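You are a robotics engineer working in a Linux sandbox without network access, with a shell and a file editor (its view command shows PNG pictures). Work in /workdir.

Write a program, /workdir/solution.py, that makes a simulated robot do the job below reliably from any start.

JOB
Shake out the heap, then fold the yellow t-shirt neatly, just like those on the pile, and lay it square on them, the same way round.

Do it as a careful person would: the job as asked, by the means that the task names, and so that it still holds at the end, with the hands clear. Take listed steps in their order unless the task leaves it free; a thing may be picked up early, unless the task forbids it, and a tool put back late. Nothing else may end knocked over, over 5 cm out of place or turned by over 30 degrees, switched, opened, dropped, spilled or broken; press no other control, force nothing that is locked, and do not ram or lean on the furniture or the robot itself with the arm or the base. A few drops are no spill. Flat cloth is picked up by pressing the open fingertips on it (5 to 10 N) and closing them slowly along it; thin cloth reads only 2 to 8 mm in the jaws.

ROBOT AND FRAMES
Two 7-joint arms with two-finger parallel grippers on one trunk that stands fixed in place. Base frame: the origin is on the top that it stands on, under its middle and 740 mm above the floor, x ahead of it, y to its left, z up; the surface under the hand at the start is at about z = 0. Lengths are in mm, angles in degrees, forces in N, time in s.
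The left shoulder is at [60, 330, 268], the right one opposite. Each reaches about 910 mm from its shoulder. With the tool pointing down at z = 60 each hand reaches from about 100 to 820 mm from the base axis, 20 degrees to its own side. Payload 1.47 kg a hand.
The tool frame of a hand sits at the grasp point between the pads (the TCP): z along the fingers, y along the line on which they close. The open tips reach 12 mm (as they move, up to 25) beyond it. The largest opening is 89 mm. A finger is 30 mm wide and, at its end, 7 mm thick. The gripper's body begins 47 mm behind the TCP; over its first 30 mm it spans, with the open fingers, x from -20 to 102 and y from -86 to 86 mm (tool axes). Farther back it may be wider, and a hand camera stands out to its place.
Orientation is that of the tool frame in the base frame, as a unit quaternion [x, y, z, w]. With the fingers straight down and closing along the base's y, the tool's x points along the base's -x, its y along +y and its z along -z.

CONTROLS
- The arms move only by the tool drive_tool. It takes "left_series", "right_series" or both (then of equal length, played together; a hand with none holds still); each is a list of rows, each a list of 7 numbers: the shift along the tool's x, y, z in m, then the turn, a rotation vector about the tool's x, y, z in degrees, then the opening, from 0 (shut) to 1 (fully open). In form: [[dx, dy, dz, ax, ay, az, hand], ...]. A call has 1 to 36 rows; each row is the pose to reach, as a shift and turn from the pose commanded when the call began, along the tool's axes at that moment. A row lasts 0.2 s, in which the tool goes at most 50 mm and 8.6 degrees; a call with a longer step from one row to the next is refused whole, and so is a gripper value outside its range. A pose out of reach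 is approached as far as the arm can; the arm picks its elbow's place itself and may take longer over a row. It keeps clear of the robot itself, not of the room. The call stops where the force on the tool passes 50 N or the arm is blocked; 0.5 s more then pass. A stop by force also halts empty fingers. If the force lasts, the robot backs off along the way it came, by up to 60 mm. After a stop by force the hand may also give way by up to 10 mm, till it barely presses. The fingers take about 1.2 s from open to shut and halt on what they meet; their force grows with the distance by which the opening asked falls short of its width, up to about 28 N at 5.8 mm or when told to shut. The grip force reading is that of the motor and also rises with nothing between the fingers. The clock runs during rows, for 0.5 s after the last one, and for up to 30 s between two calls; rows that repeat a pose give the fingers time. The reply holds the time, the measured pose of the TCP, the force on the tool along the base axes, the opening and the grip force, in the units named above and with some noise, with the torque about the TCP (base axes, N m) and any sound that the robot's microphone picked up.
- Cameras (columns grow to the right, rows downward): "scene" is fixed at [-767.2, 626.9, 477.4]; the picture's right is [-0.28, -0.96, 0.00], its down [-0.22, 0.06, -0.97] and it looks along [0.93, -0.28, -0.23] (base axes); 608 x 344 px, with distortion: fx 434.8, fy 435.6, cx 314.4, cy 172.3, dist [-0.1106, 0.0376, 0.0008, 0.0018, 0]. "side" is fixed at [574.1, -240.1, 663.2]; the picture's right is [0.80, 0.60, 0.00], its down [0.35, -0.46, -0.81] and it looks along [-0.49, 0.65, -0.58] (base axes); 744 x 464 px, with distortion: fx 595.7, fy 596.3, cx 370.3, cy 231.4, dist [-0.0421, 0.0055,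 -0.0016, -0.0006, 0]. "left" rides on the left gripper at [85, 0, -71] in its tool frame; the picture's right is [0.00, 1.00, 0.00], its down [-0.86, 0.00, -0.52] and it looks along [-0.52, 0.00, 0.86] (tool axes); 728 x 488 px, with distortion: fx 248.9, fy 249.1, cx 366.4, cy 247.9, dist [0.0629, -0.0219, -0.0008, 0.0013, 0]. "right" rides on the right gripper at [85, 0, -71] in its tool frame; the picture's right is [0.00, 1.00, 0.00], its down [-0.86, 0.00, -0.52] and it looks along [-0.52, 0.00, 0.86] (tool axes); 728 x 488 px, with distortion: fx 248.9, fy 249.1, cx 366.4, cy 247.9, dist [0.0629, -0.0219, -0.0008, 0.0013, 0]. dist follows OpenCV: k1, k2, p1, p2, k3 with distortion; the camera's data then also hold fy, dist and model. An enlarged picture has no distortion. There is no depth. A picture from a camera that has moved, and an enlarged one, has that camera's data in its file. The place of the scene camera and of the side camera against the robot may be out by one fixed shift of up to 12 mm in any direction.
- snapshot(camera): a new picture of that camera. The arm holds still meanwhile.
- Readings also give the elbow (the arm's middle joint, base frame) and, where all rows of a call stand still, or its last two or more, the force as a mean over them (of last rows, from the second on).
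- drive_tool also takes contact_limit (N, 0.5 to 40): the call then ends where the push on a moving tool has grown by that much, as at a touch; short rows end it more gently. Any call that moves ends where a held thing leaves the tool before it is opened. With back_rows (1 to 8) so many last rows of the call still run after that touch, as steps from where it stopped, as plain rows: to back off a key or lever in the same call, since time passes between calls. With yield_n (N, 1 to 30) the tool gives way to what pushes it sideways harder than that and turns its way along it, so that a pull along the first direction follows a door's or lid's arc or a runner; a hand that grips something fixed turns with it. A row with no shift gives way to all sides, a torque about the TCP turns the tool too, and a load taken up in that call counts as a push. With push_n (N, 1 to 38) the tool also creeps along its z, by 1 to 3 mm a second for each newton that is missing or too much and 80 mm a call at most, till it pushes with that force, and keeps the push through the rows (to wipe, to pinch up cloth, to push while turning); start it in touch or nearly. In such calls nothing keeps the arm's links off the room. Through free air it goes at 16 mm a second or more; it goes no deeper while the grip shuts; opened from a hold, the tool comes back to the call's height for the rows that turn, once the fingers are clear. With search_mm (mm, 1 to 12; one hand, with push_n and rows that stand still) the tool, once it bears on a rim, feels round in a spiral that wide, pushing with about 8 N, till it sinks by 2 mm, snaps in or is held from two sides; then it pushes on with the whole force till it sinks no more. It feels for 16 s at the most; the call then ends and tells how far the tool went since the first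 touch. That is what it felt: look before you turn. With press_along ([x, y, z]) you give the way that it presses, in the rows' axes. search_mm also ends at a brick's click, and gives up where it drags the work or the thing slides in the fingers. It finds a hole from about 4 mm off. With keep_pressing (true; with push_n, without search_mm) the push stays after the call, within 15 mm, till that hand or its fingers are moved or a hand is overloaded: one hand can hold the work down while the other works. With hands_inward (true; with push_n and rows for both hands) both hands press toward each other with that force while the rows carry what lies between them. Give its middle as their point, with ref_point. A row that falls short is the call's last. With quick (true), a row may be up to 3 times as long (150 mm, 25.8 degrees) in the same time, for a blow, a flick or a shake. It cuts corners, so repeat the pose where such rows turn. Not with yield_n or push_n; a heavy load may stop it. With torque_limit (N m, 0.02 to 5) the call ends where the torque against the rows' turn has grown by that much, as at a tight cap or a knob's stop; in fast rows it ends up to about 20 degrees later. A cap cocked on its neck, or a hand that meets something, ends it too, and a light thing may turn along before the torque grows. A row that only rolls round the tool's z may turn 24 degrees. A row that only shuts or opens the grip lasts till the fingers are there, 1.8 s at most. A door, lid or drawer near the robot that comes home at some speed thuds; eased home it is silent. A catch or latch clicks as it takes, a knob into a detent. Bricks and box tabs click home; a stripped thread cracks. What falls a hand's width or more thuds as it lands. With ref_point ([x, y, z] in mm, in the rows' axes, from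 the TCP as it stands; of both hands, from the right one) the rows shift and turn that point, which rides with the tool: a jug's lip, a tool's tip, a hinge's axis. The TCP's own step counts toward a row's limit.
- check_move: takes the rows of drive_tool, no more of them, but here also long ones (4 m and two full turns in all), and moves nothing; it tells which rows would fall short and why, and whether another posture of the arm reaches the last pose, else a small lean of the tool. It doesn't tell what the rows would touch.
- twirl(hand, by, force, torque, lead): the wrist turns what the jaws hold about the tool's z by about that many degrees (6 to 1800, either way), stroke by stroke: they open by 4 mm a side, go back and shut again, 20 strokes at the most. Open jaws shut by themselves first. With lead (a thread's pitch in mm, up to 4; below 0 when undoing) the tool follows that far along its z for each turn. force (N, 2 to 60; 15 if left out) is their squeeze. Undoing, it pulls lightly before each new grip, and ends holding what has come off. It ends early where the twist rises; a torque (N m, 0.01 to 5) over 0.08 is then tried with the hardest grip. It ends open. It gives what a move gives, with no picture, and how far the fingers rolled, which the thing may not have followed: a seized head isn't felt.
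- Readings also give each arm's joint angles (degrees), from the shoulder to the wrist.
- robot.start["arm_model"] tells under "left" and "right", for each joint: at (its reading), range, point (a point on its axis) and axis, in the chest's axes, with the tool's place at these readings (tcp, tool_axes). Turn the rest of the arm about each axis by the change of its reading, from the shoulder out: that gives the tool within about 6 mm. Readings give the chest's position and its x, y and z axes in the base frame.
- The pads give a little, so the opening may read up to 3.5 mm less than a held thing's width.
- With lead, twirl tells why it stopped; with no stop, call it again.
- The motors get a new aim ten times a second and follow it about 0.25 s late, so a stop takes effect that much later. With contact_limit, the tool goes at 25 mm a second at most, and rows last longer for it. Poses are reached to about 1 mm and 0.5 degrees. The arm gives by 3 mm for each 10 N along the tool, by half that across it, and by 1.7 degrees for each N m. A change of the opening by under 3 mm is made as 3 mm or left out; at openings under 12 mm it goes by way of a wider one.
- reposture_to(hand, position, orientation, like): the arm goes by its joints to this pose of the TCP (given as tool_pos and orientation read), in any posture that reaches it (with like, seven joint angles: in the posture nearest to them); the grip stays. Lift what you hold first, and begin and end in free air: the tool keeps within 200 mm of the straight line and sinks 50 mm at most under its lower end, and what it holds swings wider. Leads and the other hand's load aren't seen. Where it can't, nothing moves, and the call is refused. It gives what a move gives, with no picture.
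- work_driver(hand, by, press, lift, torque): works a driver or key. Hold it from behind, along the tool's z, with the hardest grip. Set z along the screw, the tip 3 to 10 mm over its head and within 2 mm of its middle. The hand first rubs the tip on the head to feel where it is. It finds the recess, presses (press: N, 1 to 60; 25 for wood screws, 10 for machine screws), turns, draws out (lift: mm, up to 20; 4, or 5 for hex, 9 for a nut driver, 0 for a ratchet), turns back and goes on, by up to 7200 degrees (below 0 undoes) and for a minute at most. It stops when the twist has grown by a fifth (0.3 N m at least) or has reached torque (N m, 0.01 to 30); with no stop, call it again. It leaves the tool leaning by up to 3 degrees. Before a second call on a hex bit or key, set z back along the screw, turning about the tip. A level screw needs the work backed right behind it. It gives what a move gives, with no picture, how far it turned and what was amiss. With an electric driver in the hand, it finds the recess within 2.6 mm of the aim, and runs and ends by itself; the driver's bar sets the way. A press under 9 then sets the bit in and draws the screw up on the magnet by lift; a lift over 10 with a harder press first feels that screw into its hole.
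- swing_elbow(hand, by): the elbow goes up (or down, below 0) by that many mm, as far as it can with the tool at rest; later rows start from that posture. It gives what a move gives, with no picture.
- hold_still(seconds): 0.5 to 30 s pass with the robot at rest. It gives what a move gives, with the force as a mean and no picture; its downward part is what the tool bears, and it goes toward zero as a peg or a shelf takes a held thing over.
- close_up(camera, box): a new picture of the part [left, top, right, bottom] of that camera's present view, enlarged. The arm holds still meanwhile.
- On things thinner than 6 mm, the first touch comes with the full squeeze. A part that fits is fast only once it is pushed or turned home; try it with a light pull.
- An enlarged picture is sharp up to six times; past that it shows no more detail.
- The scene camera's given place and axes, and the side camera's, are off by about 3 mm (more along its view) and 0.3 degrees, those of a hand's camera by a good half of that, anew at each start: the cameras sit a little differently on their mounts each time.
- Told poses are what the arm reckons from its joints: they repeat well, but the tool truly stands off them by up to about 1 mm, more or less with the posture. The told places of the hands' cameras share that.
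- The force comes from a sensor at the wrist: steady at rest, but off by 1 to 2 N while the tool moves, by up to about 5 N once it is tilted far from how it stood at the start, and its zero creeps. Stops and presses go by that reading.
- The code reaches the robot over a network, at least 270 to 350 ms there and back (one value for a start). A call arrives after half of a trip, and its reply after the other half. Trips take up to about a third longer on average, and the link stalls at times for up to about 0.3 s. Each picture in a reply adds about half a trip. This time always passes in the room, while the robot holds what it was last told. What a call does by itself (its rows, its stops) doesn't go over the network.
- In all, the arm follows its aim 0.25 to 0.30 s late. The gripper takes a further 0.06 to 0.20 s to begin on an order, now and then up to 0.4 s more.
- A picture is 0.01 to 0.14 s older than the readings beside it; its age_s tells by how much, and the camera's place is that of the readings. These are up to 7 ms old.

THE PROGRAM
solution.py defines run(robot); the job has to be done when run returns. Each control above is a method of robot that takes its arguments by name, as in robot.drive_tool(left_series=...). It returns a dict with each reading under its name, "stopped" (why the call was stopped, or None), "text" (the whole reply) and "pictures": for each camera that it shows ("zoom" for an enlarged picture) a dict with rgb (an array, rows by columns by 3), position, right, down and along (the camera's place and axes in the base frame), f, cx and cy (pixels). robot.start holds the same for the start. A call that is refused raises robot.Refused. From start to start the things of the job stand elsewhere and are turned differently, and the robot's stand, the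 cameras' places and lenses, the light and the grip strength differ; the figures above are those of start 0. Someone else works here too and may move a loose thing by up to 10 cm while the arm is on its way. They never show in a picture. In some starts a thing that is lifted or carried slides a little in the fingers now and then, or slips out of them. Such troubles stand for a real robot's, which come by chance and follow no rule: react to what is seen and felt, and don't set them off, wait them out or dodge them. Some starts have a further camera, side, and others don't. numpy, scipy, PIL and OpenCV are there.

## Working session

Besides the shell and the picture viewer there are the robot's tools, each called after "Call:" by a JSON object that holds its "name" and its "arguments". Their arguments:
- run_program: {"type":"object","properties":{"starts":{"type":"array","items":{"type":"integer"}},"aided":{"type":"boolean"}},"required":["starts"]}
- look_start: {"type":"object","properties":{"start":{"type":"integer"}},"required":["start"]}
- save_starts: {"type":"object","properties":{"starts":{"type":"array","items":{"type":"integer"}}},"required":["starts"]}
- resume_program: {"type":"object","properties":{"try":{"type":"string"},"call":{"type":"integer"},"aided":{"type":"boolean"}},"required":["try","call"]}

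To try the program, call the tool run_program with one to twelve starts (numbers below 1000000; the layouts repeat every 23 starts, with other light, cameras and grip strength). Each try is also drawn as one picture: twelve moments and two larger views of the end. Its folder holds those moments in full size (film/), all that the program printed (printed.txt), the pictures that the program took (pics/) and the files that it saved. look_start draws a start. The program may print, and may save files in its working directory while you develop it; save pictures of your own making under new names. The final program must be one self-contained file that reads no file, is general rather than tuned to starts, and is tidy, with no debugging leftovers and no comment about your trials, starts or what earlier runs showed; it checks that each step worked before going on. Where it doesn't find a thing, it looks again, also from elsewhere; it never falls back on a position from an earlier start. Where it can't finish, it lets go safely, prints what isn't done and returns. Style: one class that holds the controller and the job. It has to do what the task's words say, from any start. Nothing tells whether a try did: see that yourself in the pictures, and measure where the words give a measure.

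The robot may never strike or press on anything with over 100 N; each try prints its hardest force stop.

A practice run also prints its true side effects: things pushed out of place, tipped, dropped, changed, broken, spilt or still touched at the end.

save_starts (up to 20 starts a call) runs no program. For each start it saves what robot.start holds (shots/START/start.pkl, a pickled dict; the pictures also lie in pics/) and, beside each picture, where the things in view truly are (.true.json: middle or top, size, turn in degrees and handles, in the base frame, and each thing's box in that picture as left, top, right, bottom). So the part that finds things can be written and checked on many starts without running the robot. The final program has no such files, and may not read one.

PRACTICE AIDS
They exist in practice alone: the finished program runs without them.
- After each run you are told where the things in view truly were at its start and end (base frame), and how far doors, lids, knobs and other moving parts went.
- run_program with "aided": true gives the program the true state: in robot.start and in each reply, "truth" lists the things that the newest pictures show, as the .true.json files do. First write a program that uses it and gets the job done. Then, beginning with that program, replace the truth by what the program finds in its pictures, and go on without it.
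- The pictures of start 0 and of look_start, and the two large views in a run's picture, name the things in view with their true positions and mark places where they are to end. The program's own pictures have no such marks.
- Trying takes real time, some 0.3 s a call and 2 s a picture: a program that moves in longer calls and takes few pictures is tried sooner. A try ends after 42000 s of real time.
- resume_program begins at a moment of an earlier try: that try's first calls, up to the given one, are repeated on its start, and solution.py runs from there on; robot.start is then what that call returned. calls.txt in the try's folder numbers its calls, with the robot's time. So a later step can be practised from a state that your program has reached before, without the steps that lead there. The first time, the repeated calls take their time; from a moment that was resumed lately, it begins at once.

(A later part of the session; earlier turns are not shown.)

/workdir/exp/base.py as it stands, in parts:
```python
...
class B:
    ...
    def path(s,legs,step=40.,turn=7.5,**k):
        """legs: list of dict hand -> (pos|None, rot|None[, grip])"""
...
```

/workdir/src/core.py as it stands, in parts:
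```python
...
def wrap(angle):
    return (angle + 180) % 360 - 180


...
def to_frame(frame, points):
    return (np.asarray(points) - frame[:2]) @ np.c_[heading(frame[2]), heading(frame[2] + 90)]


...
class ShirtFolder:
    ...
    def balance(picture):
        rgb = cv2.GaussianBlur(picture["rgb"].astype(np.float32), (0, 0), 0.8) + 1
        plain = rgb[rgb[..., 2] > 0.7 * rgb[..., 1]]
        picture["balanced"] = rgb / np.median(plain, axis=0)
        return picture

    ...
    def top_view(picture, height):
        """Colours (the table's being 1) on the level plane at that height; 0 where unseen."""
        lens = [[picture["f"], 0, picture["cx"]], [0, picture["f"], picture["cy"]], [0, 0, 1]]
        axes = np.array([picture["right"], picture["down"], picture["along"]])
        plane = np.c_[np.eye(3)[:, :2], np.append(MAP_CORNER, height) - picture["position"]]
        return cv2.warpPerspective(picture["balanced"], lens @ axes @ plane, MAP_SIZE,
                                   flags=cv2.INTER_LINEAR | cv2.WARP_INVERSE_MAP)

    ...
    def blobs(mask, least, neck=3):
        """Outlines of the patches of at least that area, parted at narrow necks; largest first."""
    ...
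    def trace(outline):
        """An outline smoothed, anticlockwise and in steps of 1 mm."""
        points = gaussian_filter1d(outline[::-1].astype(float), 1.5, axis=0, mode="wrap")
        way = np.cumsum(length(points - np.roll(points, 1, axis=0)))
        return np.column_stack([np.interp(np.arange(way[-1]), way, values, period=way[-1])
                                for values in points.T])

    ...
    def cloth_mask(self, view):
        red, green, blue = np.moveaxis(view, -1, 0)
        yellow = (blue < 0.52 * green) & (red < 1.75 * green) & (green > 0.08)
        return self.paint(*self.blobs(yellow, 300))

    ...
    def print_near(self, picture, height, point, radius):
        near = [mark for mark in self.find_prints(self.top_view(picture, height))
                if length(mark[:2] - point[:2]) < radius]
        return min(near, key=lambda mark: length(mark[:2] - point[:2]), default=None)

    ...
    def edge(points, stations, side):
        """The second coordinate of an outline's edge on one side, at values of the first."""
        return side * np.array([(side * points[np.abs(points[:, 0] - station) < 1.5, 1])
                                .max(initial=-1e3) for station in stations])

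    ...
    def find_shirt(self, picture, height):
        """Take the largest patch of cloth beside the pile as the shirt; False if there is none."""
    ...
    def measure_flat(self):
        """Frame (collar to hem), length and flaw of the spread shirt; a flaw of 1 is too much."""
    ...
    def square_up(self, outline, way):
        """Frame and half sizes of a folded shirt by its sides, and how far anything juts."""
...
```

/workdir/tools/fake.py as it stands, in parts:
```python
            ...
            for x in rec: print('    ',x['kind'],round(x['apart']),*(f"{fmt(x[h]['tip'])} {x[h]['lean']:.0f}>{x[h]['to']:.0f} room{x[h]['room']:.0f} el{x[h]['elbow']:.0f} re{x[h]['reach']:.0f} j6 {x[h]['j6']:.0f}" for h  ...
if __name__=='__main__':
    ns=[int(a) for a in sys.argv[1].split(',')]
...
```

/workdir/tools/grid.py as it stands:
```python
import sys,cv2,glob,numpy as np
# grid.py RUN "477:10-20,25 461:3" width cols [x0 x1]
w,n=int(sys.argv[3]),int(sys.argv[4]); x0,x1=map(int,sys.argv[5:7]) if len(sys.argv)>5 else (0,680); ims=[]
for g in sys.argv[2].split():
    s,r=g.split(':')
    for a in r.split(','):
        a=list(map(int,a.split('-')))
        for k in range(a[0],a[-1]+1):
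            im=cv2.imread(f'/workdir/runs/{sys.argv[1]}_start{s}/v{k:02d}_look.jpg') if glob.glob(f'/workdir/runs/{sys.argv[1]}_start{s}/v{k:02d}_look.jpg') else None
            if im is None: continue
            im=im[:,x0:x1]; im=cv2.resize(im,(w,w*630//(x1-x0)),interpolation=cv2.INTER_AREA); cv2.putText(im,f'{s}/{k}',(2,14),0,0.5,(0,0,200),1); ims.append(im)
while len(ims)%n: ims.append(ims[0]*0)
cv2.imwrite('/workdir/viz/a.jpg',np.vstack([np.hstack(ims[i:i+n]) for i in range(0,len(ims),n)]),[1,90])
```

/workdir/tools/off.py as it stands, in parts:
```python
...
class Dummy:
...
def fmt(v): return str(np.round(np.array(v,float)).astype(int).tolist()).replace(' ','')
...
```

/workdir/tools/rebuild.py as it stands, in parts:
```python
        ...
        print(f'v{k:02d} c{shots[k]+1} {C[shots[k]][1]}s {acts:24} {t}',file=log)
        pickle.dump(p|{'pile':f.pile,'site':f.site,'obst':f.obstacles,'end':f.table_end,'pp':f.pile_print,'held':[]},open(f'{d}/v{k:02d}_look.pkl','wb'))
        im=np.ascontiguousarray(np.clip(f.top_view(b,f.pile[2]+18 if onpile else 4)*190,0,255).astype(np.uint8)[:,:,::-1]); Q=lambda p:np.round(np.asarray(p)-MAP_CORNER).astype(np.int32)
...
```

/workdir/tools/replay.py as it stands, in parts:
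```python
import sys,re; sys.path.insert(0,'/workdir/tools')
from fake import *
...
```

```bash
cd /workdir; sed -n 850,1130p solution.py
```

```text
            ways = np.array([self.outline[edge[-1]] - point for edge in (hemmed, plain)])
            ways /= length(ways)[:, None]
            bent = sum(np.sqrt(np.linalg.eigvalsh(np.cov(self.outline[edge].T))[0] + 1e-9)
                       for edge in edges)
            field = np.array(list(itertools.product(range(8, 44, 2), range(20, 48, 2))))
            rough = self.sample(detail, point + field @ ways).std()
            seam, angle = stitching[hemmed[10:20]].max(), np.degrees(np.arccos(ways[0] @ ways[1]))
            chance = (np.interp(seam, (0.02, 0.07, 0.17, 0.25), (0, 1, 1, 0.3))
                      * np.interp(angle, (45, 78, 108, 150), (0, 1, 1, 0))
                      * np.interp(bent, (0.8, 3), (1, 0.2))
                      * np.interp(rough, (0.015, 0.04), (1, 0.3)))
            grip = np.append(point + 24 * heading(bearing(ways.sum(axis=0))), 0)
            corners.append(
                SimpleNamespace(index=index, point=point, grip=grip, chance=chance, held=False))
        corners = [corner for corner in corners
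                   if all(length(corner.grip[:2] - point) > 12 for point in self.missed)]
        for point, chance in self.last_held:
            near = [corner for corner in corners if length(corner.grip[:2] - point) < 60]
            for corner in near:
                corner.held = True
            if near:
                corner = max(near, key=lambda corner: corner.chance + turn[corner.index] / 180)
                corner.chance = max(corner.chance, chance)
        return corners

    def hem_odds(self, stitching, first, second):
        """Log odds that the outline between two corners is the hem, and whether it is face up."""
        count = len(self.outline)
        run = (first.index + np.arange((second.index - first.index) % count)) % count
        span = length(second.point - first.point)
        if not 215 < span < 350 or len(run) > 1.3 * span:
            return -np.inf, False
        middle = (first.point + second.point) / 2
        frame = np.append(middle, bearing(second.point - first.point) + 90)
        points = to_frame(frame, self.outline)
        odds = (8 * (stitching[run] > 0.04).mean() - np.abs(points[run, 0]).max() / 6.5
                - abs(span - HEM_WIDTH) / 45 - 3)
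        for corner, way in ((first, -1), (second, 1)):
            u, v = points[(corner.index + way * np.arange(10, 200)) % count].T
            odds += 3 * (np.abs(span / 2 + way * v - u / 20) < 8 + u / 5).mean()
        face_up = False
        for mark in self.prints:
            along = heading(mark[2] - frame[2])[0]
            in_place = length(to_frame(frame, mark[:2]) - (HEM_TO_PRINT, 0)) < 60
            odds += 2.5 * (along > 0.9 and in_place) - 3 * (abs(along) < 0.7)
            face_up = along > 0.7
        return odds, face_up

    def measure_flat(self):
        """Frame (collar to hem), length and flaw of the spread shirt; a flaw of 1 is too much."""
        points = to_frame(self.site, self.outline)
        stations = points[:, 0].max() - np.arange(40, 191, 10)
        sides = np.array([self.edge(points, stations, side) for side in (1, -1)])
        axis = np.polyfit(stations, sides.mean(axis=0), 1)
        hull = cv2.convexHull(points.astype(np.float32))[:, 0]
        collar = min(zip(hull, np.roll(hull, 1, axis=0)),
                     key=lambda ends: length(np.mean(ends, axis=0) - (points[:, 0].min(), axis[1]))
                     - min(length(ends[0] - ends[1]), 100))
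        neck = np.mean(collar, axis=0)
        waist = np.array([stations[4], np.polyval(axis, stations[4])])
        frame = np.append(to_base(self.site, neck), self.site[2] + bearing(waist - neck))
        points = to_frame(frame, self.outline)
        size = np.median(self.edge(points[:, ::-1], range(-120, 121, 20), 1))
        shoulders = np.array([self.edge(points[:, ::-1], side * np.arange(60, 116, 5), -1)
                              for side in (1, -1)])
        sleeves = points[points[:, 0] < 200, 1]
        detail = cv2.GaussianBlur(self.shade, (0, 0), 2) - cv2.GaussianBlur(self.shade, (0, 0), 7)
        back = to_base(frame, list(itertools.product(range(70, 360, 3), range(-85, 86, 3))))
        flaws = dict(
            size=abs(size - SHIRT_LENGTH) / 25,
            hem=abs(HEM_WIDTH - 5 - (sides[0] - sides[1])[:3].mean()) / 25,
            sides=max(np.abs(side - np.polyval(np.polyfit(stations, side, 1), stations)).max()
                      for side in sides) / 11,
            neck=abs(neck[1] - np.polyval(axis, neck[0])) / 28,
            collar=abs(length(collar[0] - collar[1]) - 102) / 35,
            skew=np.abs(shoulders[0] - shoulders[1]).mean() / 15,
            slope=(shoulders.max() - 25) / 22,
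            sleeves=(206 - min(sleeves.max(initial=0), -sleeves.min(initial=0))) / 30,
            creases=min(np.quantile(np.abs(self.sample(detail, back)), 0.985) / 0.065, 1.4))
        return frame, size, max(flaws.values())

    # ---------------------------------------------------------------- shaking out

    def pair_effort(self, pair):
        """How hard it is for both hands together to take a pair {hand: corner}."""
        if abs(ridge_heading(pair[LEFT].point, pair[RIGHT].point) - 80) < 105:
            with contextlib.suppress(self.Setback):
                return self.effort(self.ridge_grips(pair))
        return np.inf

    def choose_hem(self, stitching, corners, least):
        """The hem's corners {hand: corner} if they show, and whether it will land face down."""
        rated = [(*self.hem_odds(stitching, *ends), ends)
                 for ends in itertools.permutations(corners, 2)]
        odds, face_up, ends = max(rated, key=lambda hem: hem[0], default=(-np.inf, False, None))
        if odds < least:
            return None
        ends = ends if face_up else ends[::-1]
        choices = (dict(zip(HANDS, ends)), True), (dict(zip(HANDS, ends[::-1])), False)
        return next((choice for choice in choices if self.pair_effort(choice[0]) < 110), None)

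    def choose_pair(self, corners):
        """The two corners {hand: corner} best to hang the shirt from, if any."""
        held = [corner for corner in corners if corner.held]
        if len(self.last_held) == 1 and held:
            lowest = max(corners, key=lambda corner: length(corner.point - held[0].point))
            if length(lowest.point - held[0].point) > SHIRT_LENGTH:
                lowest.chance = max(lowest.chance, 0.35)
        best = 0.0, None
        for left, right in itertools.permutations(corners, 2):
            span = length(left.point - right.point)
            worse, better = sorted((left.chance, right.chance))
            if span < 200 or worse < 0.3 or left.held and right.held:
                continue
            pair = {LEFT: left, RIGHT: right}
            effort = self.pair_effort(pair)
            score = worse + better / 3 - (span > 400) / 4 - (effort / 90)**2
            if score > best[0] and effort < 100:
                best = score, pair
        return best[1]

    def choose_corner(self, corners):
        """A corner in easy reach that hung free the last time, if there is one."""
        def worth(corner):
            effort = self.choose_lean(LEFT, self.single_grip(corner.grip), level=True)[1]
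            away = min((length(corner.point - point) for point, _ in self.last_held), default=0)
            return corner.chance - corner.held + away / 1000 - (effort / 90)**2

        best = max(corners, key=worth, default=None)
        return best if best and worth(best) > -0.3 else None

    def shoulder_pair(self, frame):
        points = to_frame(frame, self.outline)[:, ::-1]
        grips = {hand: spot(frame, self.edge(points, [115 * side], -1)[0] + 22, 112 * side, 0)
                 for hand, side in SIDE.items()}
        return {hand: SimpleNamespace(point=grip[:2], grip=grip, chance=0.0)
                for hand, grip in grips.items()}

    def ridge_grips(self, pair, turns=RIDGE_TURNS):
        cameras = ridge_heading(pair[LEFT].point, pair[RIGHT].point) + np.array(turns)
        return self.choose_grips({hand: (pair[hand].grip, cameras) for hand in HANDS})

    def pinch_pair(self, pair, way, turns=RIDGE_TURNS):
        """Pinch two corners; return the cameras' headings for a ridge that runs that way."""
        grips = self.ridge_grips(pair, turns)
        self.pinch(grips, opening=36)
        turn = way - ridge_heading(pair[LEFT].point, pair[RIGHT].point)
        return {hand: min(grips[hand][2] + turn, self.site[2] + 90) for hand in HANDS}

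    def single_grip(self, point):
        return self.choose_grips({LEFT: (point, (0, 30, -30, 60, -60, 90, -90))})[LEFT]

    def heap_middle(self):
        depths = cv2.distanceTransform(self.shirt.astype(np.uint8), cv2.DIST_L2, 5)[self.shirt]
        points = np.c_[self.pixels(self.shirt), 0 * depths]
        room = [box_gap(box, points) for box in self.obstacles + [self.pile]]
        room += [*(self.table_end - points[:, :2]).T]
        room += [4 * length(points[:, :2] - point) for point in self.missed]
        return points[(depths + np.minimum(np.min(room, axis=0), 90)).argmax()]

    def shake_heap(self, point):
        """Lift the shirt at a point, shake it and draw it out."""
        self.pinch({LEFT: self.single_grip(point)}, opening=50, heaped=True)
        self.move(self.lifted(300), {LEFT: (spot(self.site, 390, 25, 500), (0, 0), 0)})
        self.shake()
        self.move({LEFT: (spot(self.site, 400, 25, 400),)}, {LEFT: (spot(self.site, 10, -60, 30),)})
        self.last_held = [(self.tip(LEFT)[:2], 0.0)]
        self.release()

    def shake_by_corner(self, corner):
        """Hang the shirt from one corner, shake it and draw it out at full length."""
        self.pinch({LEFT: self.single_grip(corner.grip)})
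        self.move(self.lifted(200), {LEFT: (spot(self.site, -10, -150, 560), (0, 0), 0)})
        self.shake()
        self.move(*({LEFT: (spot(self.site, *place),)}
                    for place in ((-30, -160, 510), (90, -50, 410), (415, 55, 20))))
        self.last_held = [(self.tip(LEFT)[:2], max(0.85 * corner.chance, 0.32))]
        self.release({LEFT: heading(self.site[2])})

    def shake_by_pair(self, pair, most=440):
        """Hang the shirt from two corners, shake it and lay it down toward the robot."""
        cameras = self.pinch_pair(pair, self.site[2] + 90)
        span = min(length(self.tip(LEFT) - self.tip(RIGHT)), 400)

        def across(u, z, shift=0):
            sides = {LEFT: min(shift + span / 2, 155 + u / 4), RIGHT: shift - span / 2}
            return {hand: (spot(self.site, u, v, z), (0, 0), cameras[hand])
                    for hand, v in sides.items()}

        self.move(*self.hoist(across(320, 460, 20)))
        span = self.stretch(most)
        self.shake()
        self.move(across(410, 450, 30), across(405, 410, 30), across(280, 285, 20),
                  across(np.interp(span, (240, 400), (20, 95)), 25), pace=40)
        trust = 0.85 if span > 230 else 0.3
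        self.last_held = [(self.tip(hand)[:2], trust * pair[hand].chance) for hand in HANDS]
        self.release({hand: -heading(self.site[2]) for hand in HANDS})

    def shake_by_hem(self, pair):
        """Hang the shirt from the hem's corners, shake it and lay it flat, collar first."""
        cameras = self.pinch_pair(pair, self.site[2] + 90)
        span = length(pair[LEFT].grip - pair[RIGHT].grip) - 4

        def across(u, z, lean=0):
            return {hand: (spot(self.site, u, SIDE[hand] * span / 2, z),
                           lean * heading(self.site[2]), cameras[hand]) for hand in HANDS}

        self.move(*self.hoist(across(190, 310)), across(100, 485, -10))
        if span < HEM_WIDTH - 56:
            span = self.stretch(HEM_WIDTH - 42)
        self.shake()
        self.move(across(-15, 425, -20), across(20, 370, -15), across(350, 62), pace=35)
        self.move(across(393, 10, 10), pace=20)
        self.last_held = [(self.tip(hand)[:2], 0.7 * max(pair[hand].chance, 0.5)) for hand in HANDS]
        self.release({hand: heading(self.site[2]) for hand in HANDS})

    def swing_round(self, pair):
        """Hang the face-up shirt from its hem, turn it and lay it crosswise on its face."""
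        cameras = self.pinch_pair(pair, 180, turns=(-135, -90, -180, -110, -160, -70))
        span = length(pair[LEFT].grip - pair[RIGHT].grip) - 4
        x, y = to_base(self.site, (310, -110)) - (span / 2, 0)

        def along(aside, z, lean=0):
            return self.within_reach({
                hand: (np.array([x + z / 8 - side * span / 2, y + aside, z]), (0, -lean),
                       min(cameras[hand], 70)) for hand, side in SIDE.items()}, 895)

        self.move(*self.hoist(along(70, 480)))
        self.shake()
        self.move(along(65, 400), along(250, 215), along(60, 65), pace=35)
        self.move(along(0, 10, 10), pace=20)
        self.last_held = [(self.tip(hand)[:2], 0.7 * max(pair[hand].chance, 0.5)) for hand in HANDS]
        self.release({hand: (0, -1) for hand in HANDS})

    def shake_once(self, frame, flaw, done):
        """Shake the shirt as suits how it lies after the shakes done; name the way chosen."""
        if not self.last_held or done[-3:].count("setback") == 3:
            self.shake_heap(self.heap_middle())
            return "heap"
        before, last = done[-2:]
        laid_out = flaw < (3 if last == "hem" else 1.2)
        stitching = self.find_stitching()
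        corners = self.find_corners(stitching)
        hem = self.choose_hem(stitching, corners, 2 if laid_out or last == "hem" else -0.7)
        if not hem and last == "swing":
            hem = self.choose_hem(stitching, [corner for corner in corners if corner.held], -7)
        if hem:
            pair, lands_on_face = hem
            if not lands_on_face and last not in ("swing", "setback"):
                self.swing_round(pair)
                return "swing"
            if not (last == "hem" and (laid_out or before == "hem")):
                self.shake_by_hem(pair)
                return "hem"
        if laid_out or flaw < 3 and (before, last) == ("hem", "shoulders"):
            self.shake_by_pair(self.shoulder_pair(frame), most=0)
            return "shoulders"
        if pair := self.choose_pair(corners):
            self.shake_by_pair(pair)
        elif corner := self.choose_corner(corners):
            self.shake_by_corner(corner)
        else:
            self.shake_heap(self.heap_middle())
        return "corners"

    def spread(self):
        """Shake the shirt out until it lies flat on its face; return its frame and length."""
        done = [None, None]
        while len(done) < 42 and time.monotonic() < self.deadline:
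            self.look()
            frame, size, flaw = self.measure_flat()
            leeway = (1 + 0.15 * done.count("shoulders")) * (1 if done[-1] == "hem" else 0.55)
            if flaw < leeway and not self.shirt_print:
                return frame, size
            way = "setback"
            with self.recovering():
                way = self.shake_once(frame, flaw, done)
            done.append(way)
        raise self.Setback("the shirt would not lie flat")

    # ---------------------------------------------------------------- folding
```

```bash
cd /workdir; ls -l --time-style=full-iso runs/051_start*/film.png runs/051_start*/solution.py; python3 tools/grid.py 051 "471:32 478:19 480:19" 640 3; cp viz/a.jpg viz/ends51.jpg; cat runs/051_start464/views.txt | awk '{$4=""; print}' ; python3 tools/grid.py 051 "464:4-125" 160 12 100 680
```

```text
-rw-r--r-- 1 agent agent 1295689 1970-01-01 00:00:00.000000000 +0000 runs/051_start464/film.png
-rw-r--r-- 1 agent agent   71592 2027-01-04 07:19:24.339006256 +0000 runs/051_start464/solution.py
-rw-r--r-- 1 agent agent 1274648 1970-01-01 00:00:00.000000000 +0000 runs/051_start471/film.png
-rw-r--r-- 1 agent agent   71592 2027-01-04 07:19:26.373600218 +0000 runs/051_start471/solution.py
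-rw-r--r-- 1 agent agent 1280702 1970-01-01 00:00:00.000000000 +0000 runs/051_start478/film.png
-rw-r--r-- 1 agent agent   71592 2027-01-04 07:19:24.199501769 +0000 runs/051_start478/solution.py
-rw-r--r-- 1 agent agent 1243996 1970-01-01 00:00:00.000000000 +0000 runs/051_start480/film.png
-rw-r--r-- 1 agent agent   71592 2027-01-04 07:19:25.517554673 +0000 runs/051_start480/solution.py
survey [718,726] [292,572,10]  35 site [220,245,14]
v04 c12 22.9s  area28 print0 flaw44.3
v05 c25 54.5s  area48 print1 flaw44.3
v06 c38 94.8s  area45 print0 flaw50.3
v07 c55 140.1s  area71 print0 flaw9.6
v08 c72 192.3s  area99 print1 flaw7.6
v09 c89 243.9s  area74 print0 flaw5.8
v10 c106 291.7s  area68 print0 flaw7.8
v11 c123 342.7s  area100 print0 flaw3.2
v12 c140 391.8s  area90 print0 flaw3.8
v13 c157 442.7s  area57 print0 flaw6.2
v14 c175 494.6s  area100 print0 flaw7.6
v15 c193 545.2s  area108 print0 flaw4.1
v16 c206 578.0s  area56 print0 flaw44.3
v17 c219 614.0s  area55 print0 flaw44.3
v18 c236 663.2s  area109 print0 flaw6.1
v19 c249 697.7s  area53 print0 flaw44.3
v20 c262 730.2s  area42 print1 flaw44.3
v21 c279 779.5s  area73 print1 flaw7.8
v22 c292 812.5s  area50 print1 flaw44.3
v23 c305 846.0s  area44 print0 flaw44.3
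v24 c318 879.9s  area43 print0 flaw50.8
v25 c335 926.8s  area70 print0 flaw8.8
v26 c352 978.1s  area118 print1 flaw8.3
v27 c370 1030.9s  area121 print0 flaw1.5 sleeves [230,234,14]
v28 c386 1070.8s  area115 print0 flaw1.6 slope [185,255,18]
v29 c404 1125.1s  area122 print0 flaw1.0 skew [232,226,15]
v30 c418 1158.8s  area95 print0 flaw10.6
v31 c432 1192.3s  area69 print0 flaw44.3
v32 c457 1257.5s  area35 print1 flaw44.3
v33 c459 1260.3s  pile
v34 c485 1326.9s  none
v35 c487 1329.9s  pile
v36 c494 1340.7s  none
v37 c507 1374.8s  area35 print1 flaw44.3
v38 c520 1412.5s  area54 print0 flaw44.3
v39 c537 1464.5s  area64 print0 flaw8.5
v40 c550 1499.3s  area50 print0 flaw52.6
v41 c563 1532.8s  area43 print0 flaw44.3
v42 c580 1584.7s  area53 print0 flaw44.3
v43 c598 1635.6s  area80 print0 flaw8.3
v44 c616 1691.5s  area82 print0 flaw9.5
v45 c629 1726.0s  area52 print0 flaw67.1
v46 c642 1760.3s  area44 print0 flaw47.4
v47 c655 1792.2s  area39 print1 flaw44.3
v48 c668 1825.3s  area58 print0 flaw52.4
v49 c685 1876.0s  area100 print1 flaw7.5
v50 c702 1920.8s  area65 print0 flaw8.8
v51 c719 1974.4s  area85 print1 flaw44.3
v52 c736 2024.7s  area120 print0 flaw8.2
v53 c754 2072.8s  area122 print0 flaw1.4 sleeves [239,319,3]
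v54 c770 2122.4s  area126 print0 flaw1.4 neck [182,229,18]
v55 c788 2175.6s  area136 print0 flaw0.5 sleeves [211,239,14]
v56 c802 2210.0s  area103 print0 flaw12.1
v57 c816 2242.5s  area66 print0 flaw44.3
v58 c823 2252.8s  area66 print0 flaw44.3
v59 c836 2285.5s  area54 print0 flaw44.3
v60 c853 2338.1s  area68 print0 flaw9.7
v61 c870 2386.2s  area83 print0 flaw7.2
v62 c887 2437.2s  area92 print1 flaw7.0
v63 c904 2483.9s  area84 print0 flaw7.7
v64 c921 2534.5s  area74 print0 flaw8.4
v65 c939 2583.0s  area135 print1 flaw1.4 creases [214,265,11]
v66 c956 2628.4s  area70 print0 flaw44.3
v67 c973 2678.0s  area107 print0 flaw1.7 size [264,234,15]
v68 c989 2720.4s  area117 print0 flaw2.0 size [207,272,17]
v69 c1006 2767.2s  area137 print0 flaw0.6 skew [214,232,15]
v70 c1020 2799.0s  area102 print0 flaw11.7
v71 c1034 2832.8s  area66 print0 flaw44.3
v72 c1041 2843.7s  area66 print0 flaw44.3
v73 c1054 2881.1s  area52 print1 flaw44.3
v74 c1071 2931.1s  area62 print0 flaw9.4
v75 c1088 2982.0s  area101 print1 flaw10.0
v76 c1101 3015.1s  area49 print1 flaw44.3
v77 c1118 3060.2s  area72 print1 flaw7.3
v78 c1136 3108.7s  area99 print0 flaw1.9 sleeves [235,275,11]
v79 c1152 3158.6s  area83 print0 flaw5.1
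v80 c1169 3205.1s  area115 print1 flaw7.5
v81 c1187 3258.0s  area126 print0 flaw1.4 creases [243,213,15]
v82 c1203 3304.2s  area124 print0 flaw1.7 slope [185,236,22]
v83 c1220 3353.3s  area137 print0 flaw0.6 size [211,235,14]
v84 c1234 3387.2s  area105 print0 flaw10.4
v85 c1248 3418.4s  area69 print0 flaw44.3
v86 c1255 3428.7s  area69 print0 flaw44.3
v87 c1272 3477.9s  area78 print0 flaw16.5
v88 c1285 3513.4s  area51 print0 flaw44.3
v89 c1302 3559.1s  area79 print1 flaw6.6
v90 c1320 3613.3s  area131 print1 flaw1.4 creases [219,248,14]
v91 c1337 3662.3s  area67 print0 flaw10.1
v92 c1355 3709.8s  area117 print0 flaw1.7 size [265,294,9]
v93 c1371 3754.4s  area118 print0 flaw2.2 size [209,261,19]
v94 c1389 3804.8s  area136 print0 flaw1.0 sides [220,222,16]
v95 c1403 3838.9s  area105 print0 flaw9.6
v96 c1417 3873.6s  area71 print0 flaw44.3
v97 c1440 3935.1s  area36 print1 flaw44.3
v98 c1447 3945.4s  area36 print1 flaw44.3
v99 c1460 3978.8s  area45 print0 flaw8.3
v100 c1477 4028.1s  area55 print1 flaw7.7
v101 c1494 4079.8s  area112 print0 flaw9.1
v102 c1512 4129.4s  area129 print0 flaw1.4 sleeves [221,305,5]
v103 c1528 4172.3s  area124 print0 flaw1.2 slope [178,232,20]
v104 c1545 4224.5s  area137 print0 flaw0.5 size [213,241,14]
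v105 c1559 4260.1s  area104 print0 flaw9.6
v106 c1573 4294.5s  area69 print0 flaw44.3
v107 c1580 4304.7s  area69 print0 flaw44.3
v108 c1593 4340.3s  area54 print0 flaw47.7
v109 c1610 4386.1s  area62 print0 flaw9.5
v110 c1627 4438.1s  area105 print1 flaw7.7
v111 c1644 4488.6s  area68 print0 flaw9.1
v112 c1662 4541.4s  area139 print1 flaw1.4 creases [215,252,12]
v113 c1683 4594.7s  area67 print0 flaw9.8
v114 c1700 4642.4s  area107 print0 flaw2.9 slope [249,265,11]
v115 c1716 4687.4s  area113 print0 flaw6.6
v116 c1734 4737.1s  area132 print0 flaw1.0 skew [256,243,19]
v117 c1748 4772.0s  area104 print0 flaw10.5
v118 c1765 4811.0s  area93 print0 flaw44.3
v119 c1782 4858.6s  area106 print0 flaw7.1
v120 c1799 4909.8s  area64 print0 flaw7.9
v121 c1817 4961.6s  area125 print0 flaw1.2 sleeves [220,293,8]
v122 c1833 5004.5s  area124 print0 flaw1.6 slope [178,237,20]
v123 c1851 5055.3s  area137 print0 flaw0.6 size [213,233,14]
v124 c1865 5091.8s  area106 print0 flaw10.4
v125 c1879 5124.8s  area68 print0 flaw44.3
```

View /workdir/viz/ends51.jpg

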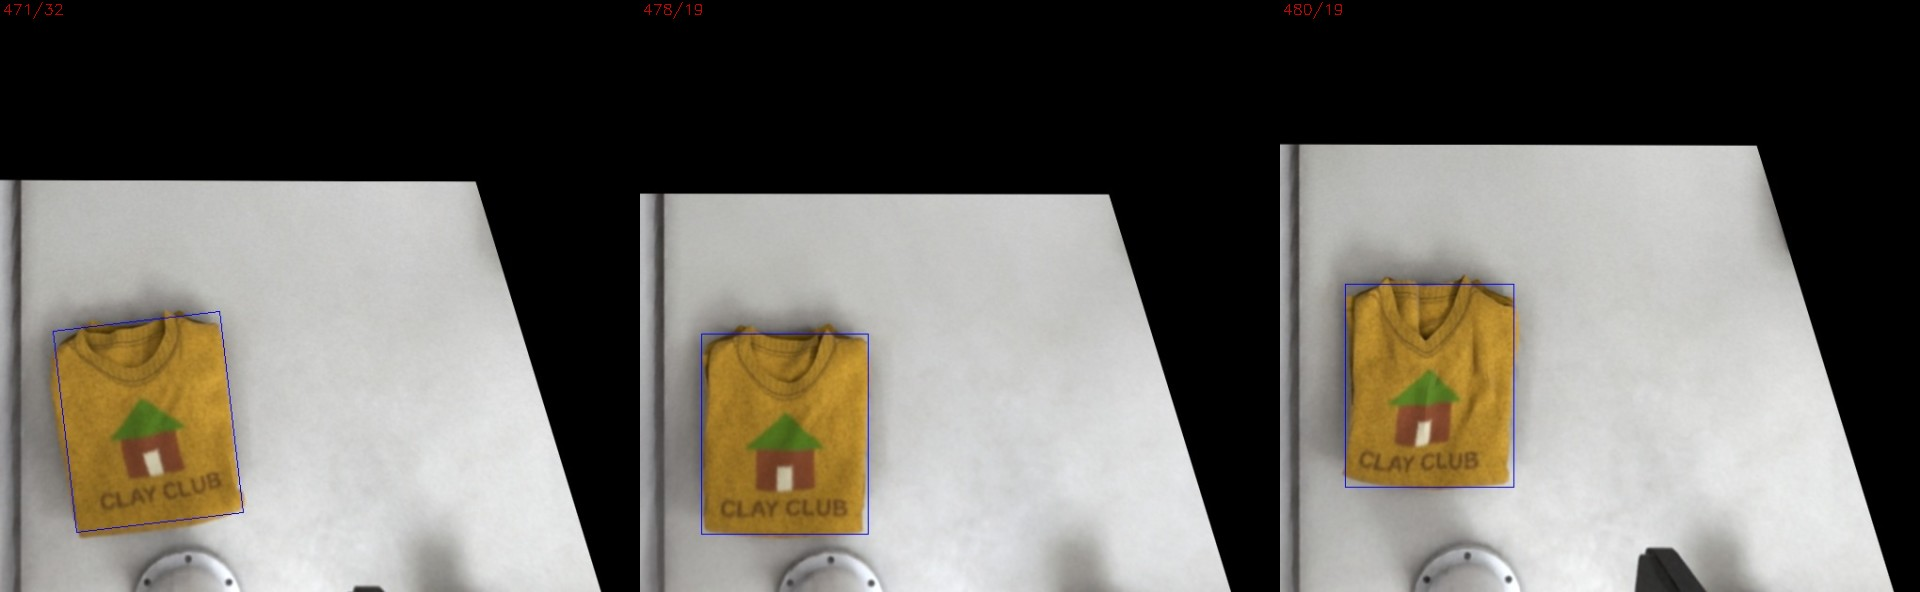

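View /workdir/viz/a.jpg

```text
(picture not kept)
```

```bash
cd /workdir; cat tools/off.py | head -30; cat tools/replay.py | head -40
cat > tools/sides.py <<'E'
import sys,re,os; sys.path.insert(0,'/workdir/tools')
from off import *
def load(d,k,h=4):
    p=pickle.load(open(f'{d}/v{k:02d}_look.pkl','rb')); f=ShirtFolder(Dummy()); f.note=lambda *a,**k:None
    f.pile,f.site,f.obstacles,f.table_end,f.pile_print=p['pile'],p['site'],p['obst'],p['end'],p['pp']
    b=f.balance(dict(p)); f.found=f.find_shirt(b,h); return f,b
def folds():
    for d in sorted(glob.glob('/workdir/runs/05[01]_start*')):
        L=open(d+'/views.txt').read().splitlines()[1:]
        A={int(l.split()[0][1:]):int(re.search(r'area(\d+)',l)[1]) if 'area' in l else 0 for l in L}
        N={int(l.split()[0][1:]):int(l.split()[1][1:]) for l in L}
        F={int(l.split()[0][1:]):float(re.search(r'flaw([\d.]+)',l)[1]) if 'area' in l else 99 for l in L}
        for k in A:
            if k+1 in A and F[k]<2.2 and 13<=N[k+1]-N[k]<=14 and 80<A[k+1]<115: yield d,k,A,N
if __name__=='__main__':
  for d,k,A,N in folds():
    f,_=load(d,k); fr,size,flaw=f.measure_flat(); half=f.pile[1][1]-4.5
    print(d[-3:],k,'call',N[k],'pile',fmt(2*f.pile[1]),round(f.pile[2]),'frame',fmt(fr),round(size),'next areas',[A.get(k+i) for i in (1,2,3,4)])
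    for j,side in ((1,-1),(2,-1),(2,1)):
        g,_=load(d,k+j); e=side*g.edge(to_frame(fr,g.outline),np.linspace(60,size-25,14),side)-half
        print('    ',j,side,fmt(e))
E
python3 tools/sides.py
```

```text
import sys,json,pickle,glob,numpy as np,cv2
sys.path[:0]=['/workdir/src','/workdir/tools']
from core import *
import core
class Dummy:
    class Refused(Exception): pass
    def __init__(s,n=7): s.start=pickle.load(open(f'/workdir/shots/{n}/start.pkl','rb'))
def pic(path):
    c=json.load(open(path[:-4]+'.json')); c['rgb']=cv2.imread(path)[:,:,::-1].copy(); return ShirtFolder.balance(c)
def fmt(v): return str(np.round(np.array(v,float)).astype(int).tolist()).replace(' ','')
def fromlook(path,cls=ShirtFolder,height=4):
    p=pickle.load(open(path,'rb')); f=cls(Dummy()); f.pile,f.site,f.obstacles,f.table_end,f.pile_print=p['pile'],p['site'],p['obst'],p['end'],p['pp']
    f.photograph=lambda *a,**k: f.balance(p); f.note=lambda w,**v: print('  ',w,{k:fmt(a) for k,a in v.items()}); f.picture=f.look(height); return f
import sys,re; sys.path.insert(0,'/workdir/tools')
from fake import *
def situation(path):
    """fake robot at a logged look"""
    n=int(re.search(r'start(\d+)',path)[1]); r=Fake(7); f=ShirtFolder(r); p=pickle.load(open(f'/workdir/runs/{path}_look.pkl','rb'))
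    f.pile,f.site,f.obstacles,f.table_end,f.pile_print,f.last_held=p['pile'],p['site'],p['obst'],np.array([715,p['end'][1]]),p['pp'],p['held']
    f.find_shirt(f.balance(p),4); f.follow_pile=lambda *a,**k:None; f.find_dragged_hem=lambda *a:283; rec=[]
    def photo(x,y,box=None):
        f.park(RIGHT); f.travel({LEFT:f.goal(LEFT,(x-62,y,380),(12,0),0)}); return p
    f.photograph=photo
    def hook(kind,like):
        f.state=r.st; S={h:f.spheres(h,*f.pose(h)) for h in HANDS}; row={'kind':kind}
        for h in HANDS:
            c,reach=S[h]; tip,rot=f.pose(h); z=rot.apply([0,0,1]); q=f.posture(h,tip,rot); g=f.room_gaps(c)[0]
            own=(length(c[0,FINGERS:HAND_PARTS,None]-c[0,None,-4:])-RADII[-4:]-RADII[FINGERS:HAND_PARTS,None]).min()
            row[h]=dict(tip=tip,lean=np.degrees(np.arccos(min(1,-z[2]))),to=bearing(z),room=g[:HAND_PARTS].min(),elbow=g[ELBOW],own=own,reach=reach[0],j2=q[1],j6=q[5],j7=abs(q[6]))
        d=length(S[LEFT][0][0][:,None]-S[RIGHT][0][0])-RADII-RADII[:,None]
        row['apart']=d.min(); row['hands']=d[:HAND_PARTS,:HAND_PARTS].min(); rec.append(row)
    r.hook=hook; photo(485,f.site[1]+40); rec.clear()
    return f,rec
def show(rec,step=1):
    for x in rec[::step]: print('  ',x['kind'],round(x['apart']),round(x['hands']),*(f"{fmt(x[h]['tip'])} {x[h]['lean']:.0f}>{x[h]['to']:.0f} rm{x[h]['room']:.0f} el{x[h]['elbow']:.0f} own{x[h]['own']:.0f} re{x[h]['reach']:.0f}" for h in HANDS))
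def brief(rec):
    if not rec: return ''
    push=[x for x in rec if x['kind']=='push']; m=lambda h,k:min(x[h][k] for x in rec)
    return f"apart{min(x['apart'] for x in rec):4.0f} hands{min(x['hands'] for x in rec):4.0f} elbow{m(LEFT,'elbow'):4.0f} j2{m(LEFT,'j2'):4.0f} "+' | '.join(f"room{m(h,'room'):4.0f} own{m(h,'own'):4.0f} re{m(h,'reach'):4.0f}-{max(x[h]['reach'] for x in rec):3.0f} lean{max(x[h]['lean'] for x in rec):3.0f} p{push[0][h]['lean'] if push else -1:3.0f}" for h in HANDS)
def strips():
    for d in sorted(glob.glob('/workdir/runs/0[45][5-9]_start*')):
        tag=None
        for l in open(d+'/log.txt'):
            m=re.search(r'# look (v\d+)',l)
            if m: tag=m[1]
            if '>> fold_in_half' in l: yield d.split('/')[-1]+'/'+tag
461 21 call 243 pile [215,179] 37 frame [224,250,13] 417 next areas [100, 68, 68, 84]
     1 -1 [-10,-8,-7,-6,-6,-4,-3,-3,-3,-3,-2,-3,-6,-8]
     2 -1 [10,9,10,9,7,8,8,7,6,6,6,5,2,0]
     2 1 [-24,-21,-18,-16,-14,-11,-8,-7,-6,-5,-6,-7,-7,-9]
461 36 call 486 pile [215,179] 37 frame [218,262,12] 414 next areas [95, 74, 39, 0]
     1 -1 [-4,-4,-2,-3,-1,1,3,6,6,6,7,7,6,6]
     2 -1 [-4,-3,-1,-1,1,3,5,9,10,10,12,13,14,15]
     2 1 [11,12,11,10,8,9,5,2,1,0,-3,-5,-7,-8]
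461 50 call 704 pile [215,179] 37 frame [222,221,16] 424 next areas [102, 71, 36, 0]
     1 -1 [-10,-6,-2,-1,0,2,4,5,6,6,6,4,0,-9]
     2 -1 [0,4,14,7,7,7,8,9,9,8,8,6,2,-7]
     2 1 [-17,-15,-13,-12,-10,-7,-5,-3,-2,-1,-1,-2,-3,-2]
461 66 call 934 pile [215,179] 37 frame [213,235,14] 438 next areas [103, 69, 69, 49]
     1 -1 [-10,-10,-9,-8,-6,-4,-2,0,1,1,0,-1,-3,-8]
     2 -1 [7,6,5,4,4,3,4,5,5,4,2,1,-1,-7]
     2 1 [-23,-20,-18,-16,-14,-11,-8,-7,-5,-5,-6,-4,-3,1]
461 73 call 1038 pile [215,179] 37 frame [226,222,16] 423 next areas [102, 104, 59, 52]
     1 -1 [-10,-10,-10,-8,-8,-7,-5,-4,-3,-2,-2,-3,-9,-17]
     2 -1 [-22,-21,-20,-18,-17,-15,-13,-11,-9,-7,-6,-6,-11,-17]
     2 1 [91,127,142,147,120,106,84,82,80,78,75,73,69,65]
461 82 call 1187 pile [215,179] 37 frame [226,252,12] 412 next areas [97, 69, 38, 0]
     1 -1 [-10,-10,-9,-8,-5,-3,-1,0,0,1,2,1,-3,-12]
     2 -1 [3,2,1,1,2,2,4,5,4,7,8,7,3,-6]
     2 1 [-10,-8,-7,-6,-5,-4,-3,-1,-1,0,0,0,0,-3]
462 14 call 176 pile [214,178] 36 frame [217,158,11] 412 next areas [100, 68, 36, 0]
     1 -1 [-1,-1,0,1,2,4,4,4,4,3,1,-1,-5,-12]
     2 -1 [11,10,9,10,9,11,11,11,10,10,8,7,2,-3]
     2 1 [-18,-17,-16,-15,-14,-13,-12,-11,-11,-11,-10,-10,-12,-13]
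465 14 call 166 pile [214,178] 34 frame [207,136,16] 417 next areas [99, 69, 34, 34]
     1 -1 [-10,-9,-9,-7,-6,-5,-3,-3,-2,-2,-2,-4,-6,-10]
     2 -1 [6,5,5,4,4,3,2,2,1,2,0,-2,-4,-6]
     2 1 [-16,-14,-13,-12,-10,-8,-5,-3,-1,-1,0,-1,-1,-3]
465 37 call 511 pile [214,178] 34 frame [212,137,15] 408 next areas [97, 67, 34, 0]
     1 -1 [-8,-7,-6,-5,-4,-3,-2,-1,-2,-2,-4,-5,-9,-15]
     2 -1 [3,3,2,2,2,2,2,2,1,1,-1,-2,-6,-12]
     2 1 [-15,-13,-14,-11,-9,-7,-5,-4,-3,-4,-4,-4,-4,-6]
465 54 call 763 pile [214,178] 34 frame [254,103,21] 400 next areas [96, 68, 38, 0]
     1 -1 [-8,-5,-4,-2,1,4,7,8,8,7,3,-3,-8,-20]
     2 -1 [-1,2,2,4,5,9,10,10,9,8,4,-3,-8,-19]
     2 1 [-6,-5,-4,-4,-4,-2,-1,0,0,0,-1,-2,-4,-6]
469 21 call 279 pile [214,178] 39 frame [202,33,15] 419 next areas [101, 69, 35, 0]
     1 -1 [-16,-15,-13,-12,-11,-10,-9,-8,-7,-7,-7,-9,-13,-17]
     2 -1 [0,-1,0,1,0,0,1,1,1,2,1,1,-2,-5]
     2 1 [-12,-11,-9,-7,-7,-3,-2,-2,-2,-3,-3,-4,-5,-8]
476 18 call 239 pile [216,180] 33 frame [218,61,21] 426 next areas [104, 71, 37, 0]
     1 -1 [-4,-2,-2,0,1,3,4,4,4,4,3,1,-3,-6]
     2 -1 [11,10,10,9,9,8,8,7,7,6,5,3,-1,-4]
     2 1 [-14,-14,-13,-14,-13,-10,-9,-8,-7,-6,-6,-4,-3,1]
477 23 call 303 pile [215,179] 34 frame [211,239,15] 429 next areas [100, 68, 68, 58]
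     1 -1 [-10,-11,-11,-9,-9,-8,-7,-6,-6,-6,-6,-7,-9,-12]
     2 -1 [14,11,7,6,5,3,1,-1,-3,-4,-5,-6,-8,-12]
     2 1 [-24,-21,-18,-15,-12,-8,-5,-3,-1,0,2,1,0,-3]
477 39 call 548 pile [215,179] 34 frame [221,228,16] 428 next areas [100, 82, 51, 110]
     1 -1 [-8,-7,-6,-5,-4,-3,-2,-2,-2,-2,-3,-3,-6,-13]
     2 -1 [-9,-7,-6,-5,-4,-3,-2,-2,-2,-2,-3,-4,-6,-13]
     2 1 [20,36,74,61,45,38,28,29,28,28,26,23,18,12]
477 53 call 773 pile [215,179] 34 frame [221,236,17] 420 next areas [101, 69, 37, 0]
     1 -1 [-1,-2,-5,-4,-4,-5,-5,-4,-3,3,7,9,3,-4]
     2 -1 [5,3,-1,0,-1,-4,-6,-5,-2,4,8,10,3,0]
     2 1 [-11,-10,-9,-7,-6,-5,-4,-4,-2,-1,-1,-3,-3,-6]
477 80 call 1178 pile [215,179] 34 frame [251,209,20] 404 next areas [96, 96, 121, 113]
     1 -1 [-5,-5,-3,-2,-2,-3,-4,-5,-6,-9,-13,-18,-17,-25]
     2 -1 [-6,-6,-4,-2,-2,-3,-4,-5,-6,-9,-13,-18,-18,-25]
     2 1 [76,88,99,116,98,66,69,72,73,74,74,75,76,77]
477 85 call 1251 pile [215,179] 34 frame [229,250,15] 407 next areas [97, 69, 40, 0]
     1 -1 [-1,2,2,4,5,7,7,7,6,3,0,-6,-14,-22]
     2 -1 [12,13,13,13,13,15,13,12,11,9,6,-1,-6,-5]
     2 1 [-20,-18,-16,-14,-11,-7,-4,-2,-1,0,0,0,-2,-5]
464 29 call 404 pile [215,179] 35 frame [232,226,15] 408 next areas [95, 69, 35, 0]
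     1 -1 [-6,-3,-1,-1,-1,-1,0,4,6,7,8,10,9,3]
     2 -1 [11,12,12,12,10,8,7,11,12,13,15,15,14,8]
     2 1 [-15,-14,-13,-11,-9,-8,-8,-9,-10,-11,-11,-10,-12,-14]
464 55 call 788 pile [215,179] 35 frame [211,239,14] 427 next areas [103, 66, 66, 54]
     1 -1 [-5,-5,-4,-4,-3,-1,0,1,1,0,0,1,1,-1]
     2 -1 [10,9,7,6,5,5,5,5,4,2,2,2,1,-1]
     2 1 [-30,-27,-24,-22,-19,-16,-15,-14,-12,-11,-12,-15,-14,-14]
464 69 call 1006 pile [215,179] 35 frame [214,232,15] 429 next areas [102, 66, 66, 52]
     1 -1 [-8,-7,-9,-8,-7,-5,-3,-3,-2,-2,-2,-2,-4,-7]
     2 -1 [9,8,5,3,2,3,3,2,1,0,0,-1,-3,-6]
     2 1 [-29,-25,-22,-19,-17,-14,-12,-11,-10,-10,-11,-10,-9,-7]
464 83 call 1220 pile [215,179] 35 frame [211,235,14] 430 next areas [105, 69, 69, 78]
     1 -1 [0,0,1,1,1,2,3,3,4,4,5,4,1,-6]
     2 -1 [18,16,15,13,11,9,8,7,6,5,5,4,1,-6]
     2 1 [-33,-29,-26,-23,-20,-16,-14,-11,-10,-9,-8,-6,-4,-2]
464 94 call 1389 pile [215,179] 35 frame [220,222,16] 428 next areas [105, 71, 36, 36]
     1 -1 [-1,0,2,2,2,3,4,5,6,6,7,5,-1,-7]
     2 -1 [15,14,14,13,12,11,10,10,10,10,11,9,3,-3]
     2 1 [-21,-20,-17,-15,-13,-11,-9,-8,-8,-8,-8,-9,-10,-11]
464 104 call 1545 pile [215,179] 35 frame [213,241,14] 429 next areas [104, 69, 69, 54]
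     1 -1 [-2,-1,-1,0,0,1,3,5,6,6,5,3,-1,-4]
     2 -1 [16,14,13,12,11,10,10,11,12,11,10,8,4,0]
     2 1 [-29,-25,-23,-21,-18,-16,-14,-12,-11,-11,-11,-11,-12,-12]
464 116 call 1734 pile [215,179] 35 frame [256,243,19] 417 next areas [104, 93, 106, 64]
     1 -1 [-1,0,0,1,4,6,7,7,8,9,11,12,9,11]
     2 -1 [4,6,7,8,10,12,13,13,13,13,14,15,12,13]
     2 1 [53,81,106,116,112,106,53,43,30,18,7,-4,-9,-7]
464 123 call 1851 pile [215,179] 35 frame [213,233,14] 430 next areas [106, 68, None, None]
     1 -1 [-2,-1,-2,-2,-1,0,2,3,4,4,4,4,3,0]
     2 -1 [19,18,16,12,11,10,8,8,7,6,6,5,4,1]
     2 1 [-35,-32,-29,-25,-22,-19,-17,-14,-12,-10,-9,-9,-7,-6]
471 10 call 111 pile [216,178] 36 frame [204,32,15] 424 next areas [99, 99, 39, 48]
     1 -1 [-10,-11,-12,-13,-15,-12,-10,-9,-8,-8,-9,-12,-19,-27]
     2 -1 [-10,-10,-12,-13,-14,-12,-10,-8,-8,-8,-10,-12,-19,-27]
     2 1 [98,117,118,117,115,78,76,74,72,70,71,69,64,61]
471 26 call 357 pile [216,178] 36 frame [209,39,14] 416 next areas [103, 70, 38, 0]
     1 -1 [1,-1,-1,-1,-1,0,0,-1,-2,-4,-6,-9,-12,-17]
     2 -1 [14,13,11,10,9,8,6,5,2,-1,-4,-8,-11,-16]
     2 1 [-10,-8,-7,-8,-8,-6,-5,-3,-1,1,2,4,4,3]
478 13 call 155 pile [213,177] 40 frame [186,54,12] 428 next areas [102, 68, 36, 0]
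     1 -1 [-15,-13,-12,-9,-8,-6,-5,-3,-3,-3,-3,-4,-6,-10]
     2 -1 [1,1,1,1,0,1,0,0,0,-1,-1,-2,-4,-8]
     2 1 [-15,-12,-10,-10,-8,-7,-6,-5,-5,-4,-4,-5,-5,-4]
480 13 call 158 pile [216,179] 34 frame [181,24,16] 425 next areas [105, 72, 35, 0]
     1 -1 [0,1,1,1,1,2,2,1,1,0,-1,-3,-6,-13]
     2 -1 [14,13,11,9,8,8,7,6,4,2,1,-1,-4,-11]
     2 1 [-8,-8,-9,-9,-7,-5,-3,-2,-2,-3,-4,-4,-2,-1]
```

```bash
cd /workdir; sleep 2; cat > /tmp/ends.py <<'E'
import sys; sys.path.insert(0,'/workdir/tools')
from sides import *
for d in sorted(glob.glob('/workdir/runs/05[01]_start*')):
    L=open(d+'/views.txt').read().splitlines()[1:]
    for a,l in zip(L,L[1:]):
        if not(a.endswith('none') and l.endswith('pile')): continue
        k=int(l.split()[0][1:]); f,b=load(d,k); pile,half,h=f.pile
        seen=f.print_near(b,h+28,pile,80); blob=f.blobs(f.cloth_mask(f.top_view(b,h+18)),20000)[0]
        pts=to_frame(pile,blob); jut=np.array([pts.max(0),-pts.min(0)])-half-(5,0)
        fr,hf,j=f.square_up(f.trace(blob),pile[2])
        print(d[-3:],k,'END ' if l==L[-1] else 'back','pile',fmt(2*half),round(h),'shirt',fmt(2*hf),'off',fmt(to_frame(pile,fr[:2])),'turn',round(wrap(fr[2]-pile[2]),1),'own jut',round(j),'over',fmt(jut.ravel()),'print',fmt(to_frame(fr,seen[:2])),round(wrap(seen[2]-pile[2])))
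E
python3 /tmp/ends.py; for s in 461 465 477; do cat runs/050_start$s/printed.txt | cut -c1-220; echo; done
```

```text
461 56 back pile [215,179] 37 shirt [220,182] off [6,7] turn 2.1 own jut 10 over [3,20,-6,0] print [-18,-11] -5
461 88 END  pile [215,179] 37 shirt [226,179] off [2,3] turn 2.5 own jut 8 over [3,11,0,3] print [-13,-3] 2
462 20 END  pile [214,178] 36 shirt [219,172] off [-1,0] turn -0.2 own jut 12 over [-3,9,-1,-1] print [-12,3] -1
465 43 back pile [214,178] 34 shirt [223,176] off [1,1] turn 1.0 own jut 19 over [0,20,1,9] print [-23,-2] 3
465 60 END  pile [214,178] 34 shirt [213,185] off [10,6] turn 1.2 own jut 12 over [4,15,-12,8] print [-18,-9] -8
469 27 END  pile [214,178] 39 shirt [219,174] off [5,4] turn -0.4 own jut 4 over [3,3,-7,-1] print [-20,4] 1
476 24 END  pile [216,180] 33 shirt [226,170] off [2,-1] turn 0.1 own jut 4 over [2,-4,0,1] print [-23,-1] 2
477 59 back pile [215,179] 34 shirt [221,208] off [6,1] turn 7.0 own jut 10 over [0,31,-1,19] print [-25,-8] 6
477 91 END  pile [215,179] 34 shirt [227,186] off [13,-6] turn 2.4 own jut 7 over [15,2,-3,14] print [-10,-12] 6
464 35 back pile [215,179] 35 shirt [238,204] off [20,-3] turn -4.4 own jut 12 over [24,20,-13,27] print [-16,10] -3
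471 32 END  pile [216,178] 36 shirt [226,180] off [0,4] turn 1.2 own jut 3 over [1,8,1,0] print [-17,-3] 5
478 19 END  pile [213,177] 40 shirt [224,168] off [5,-1] turn -1.3 own jut 5 over [4,-2,-3,0] print [-24,-1] -1
480 19 END  pile [216,179] 34 shirt [223,169] off [5,-1] turn -2.1 own jut 8 over [3,0,-4,4] print [-27,5] -5
Setback: reposture_to was refused: it found no way there; nothing moved.
Setback: reposture_to was refused: it found no way there; nothing moved.
Setback: reposture_to was refused: it found no way there; nothing moved.
Setback: a side did not fold in straight.
Setback: the fingers closed on nothing.
Setback: stopped in row 11 (left hand): the arm was blocked (arm near the other arm); the commanded pose is now the measured one.
Setback: the shirt lies beside the pile.
Setback: the shirt does not lie square on the pile.
Setback: reposture_to was refused: it found no way there; nothing moved.
Setback: a side did not fold in straight.
Setback: the fingers closed on nothing.
The shirt lies folded on the pile.

Setback: the shirt is not folded like those on the pile.
Setback: the shirt does not lie square on the pile.
The shirt lies folded on the pile.

Setback: a side did not fold in straight.
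Setback: the cloth slipped from the right hand.
Setback: the shirt does not lie square on the pile.
Setback: no room for the right arm.
Setback: reposture_to was refused: it found no way there; nothing moved.
Setback: a side did not fold in straight.
The shirt lies folded on the pile.
```

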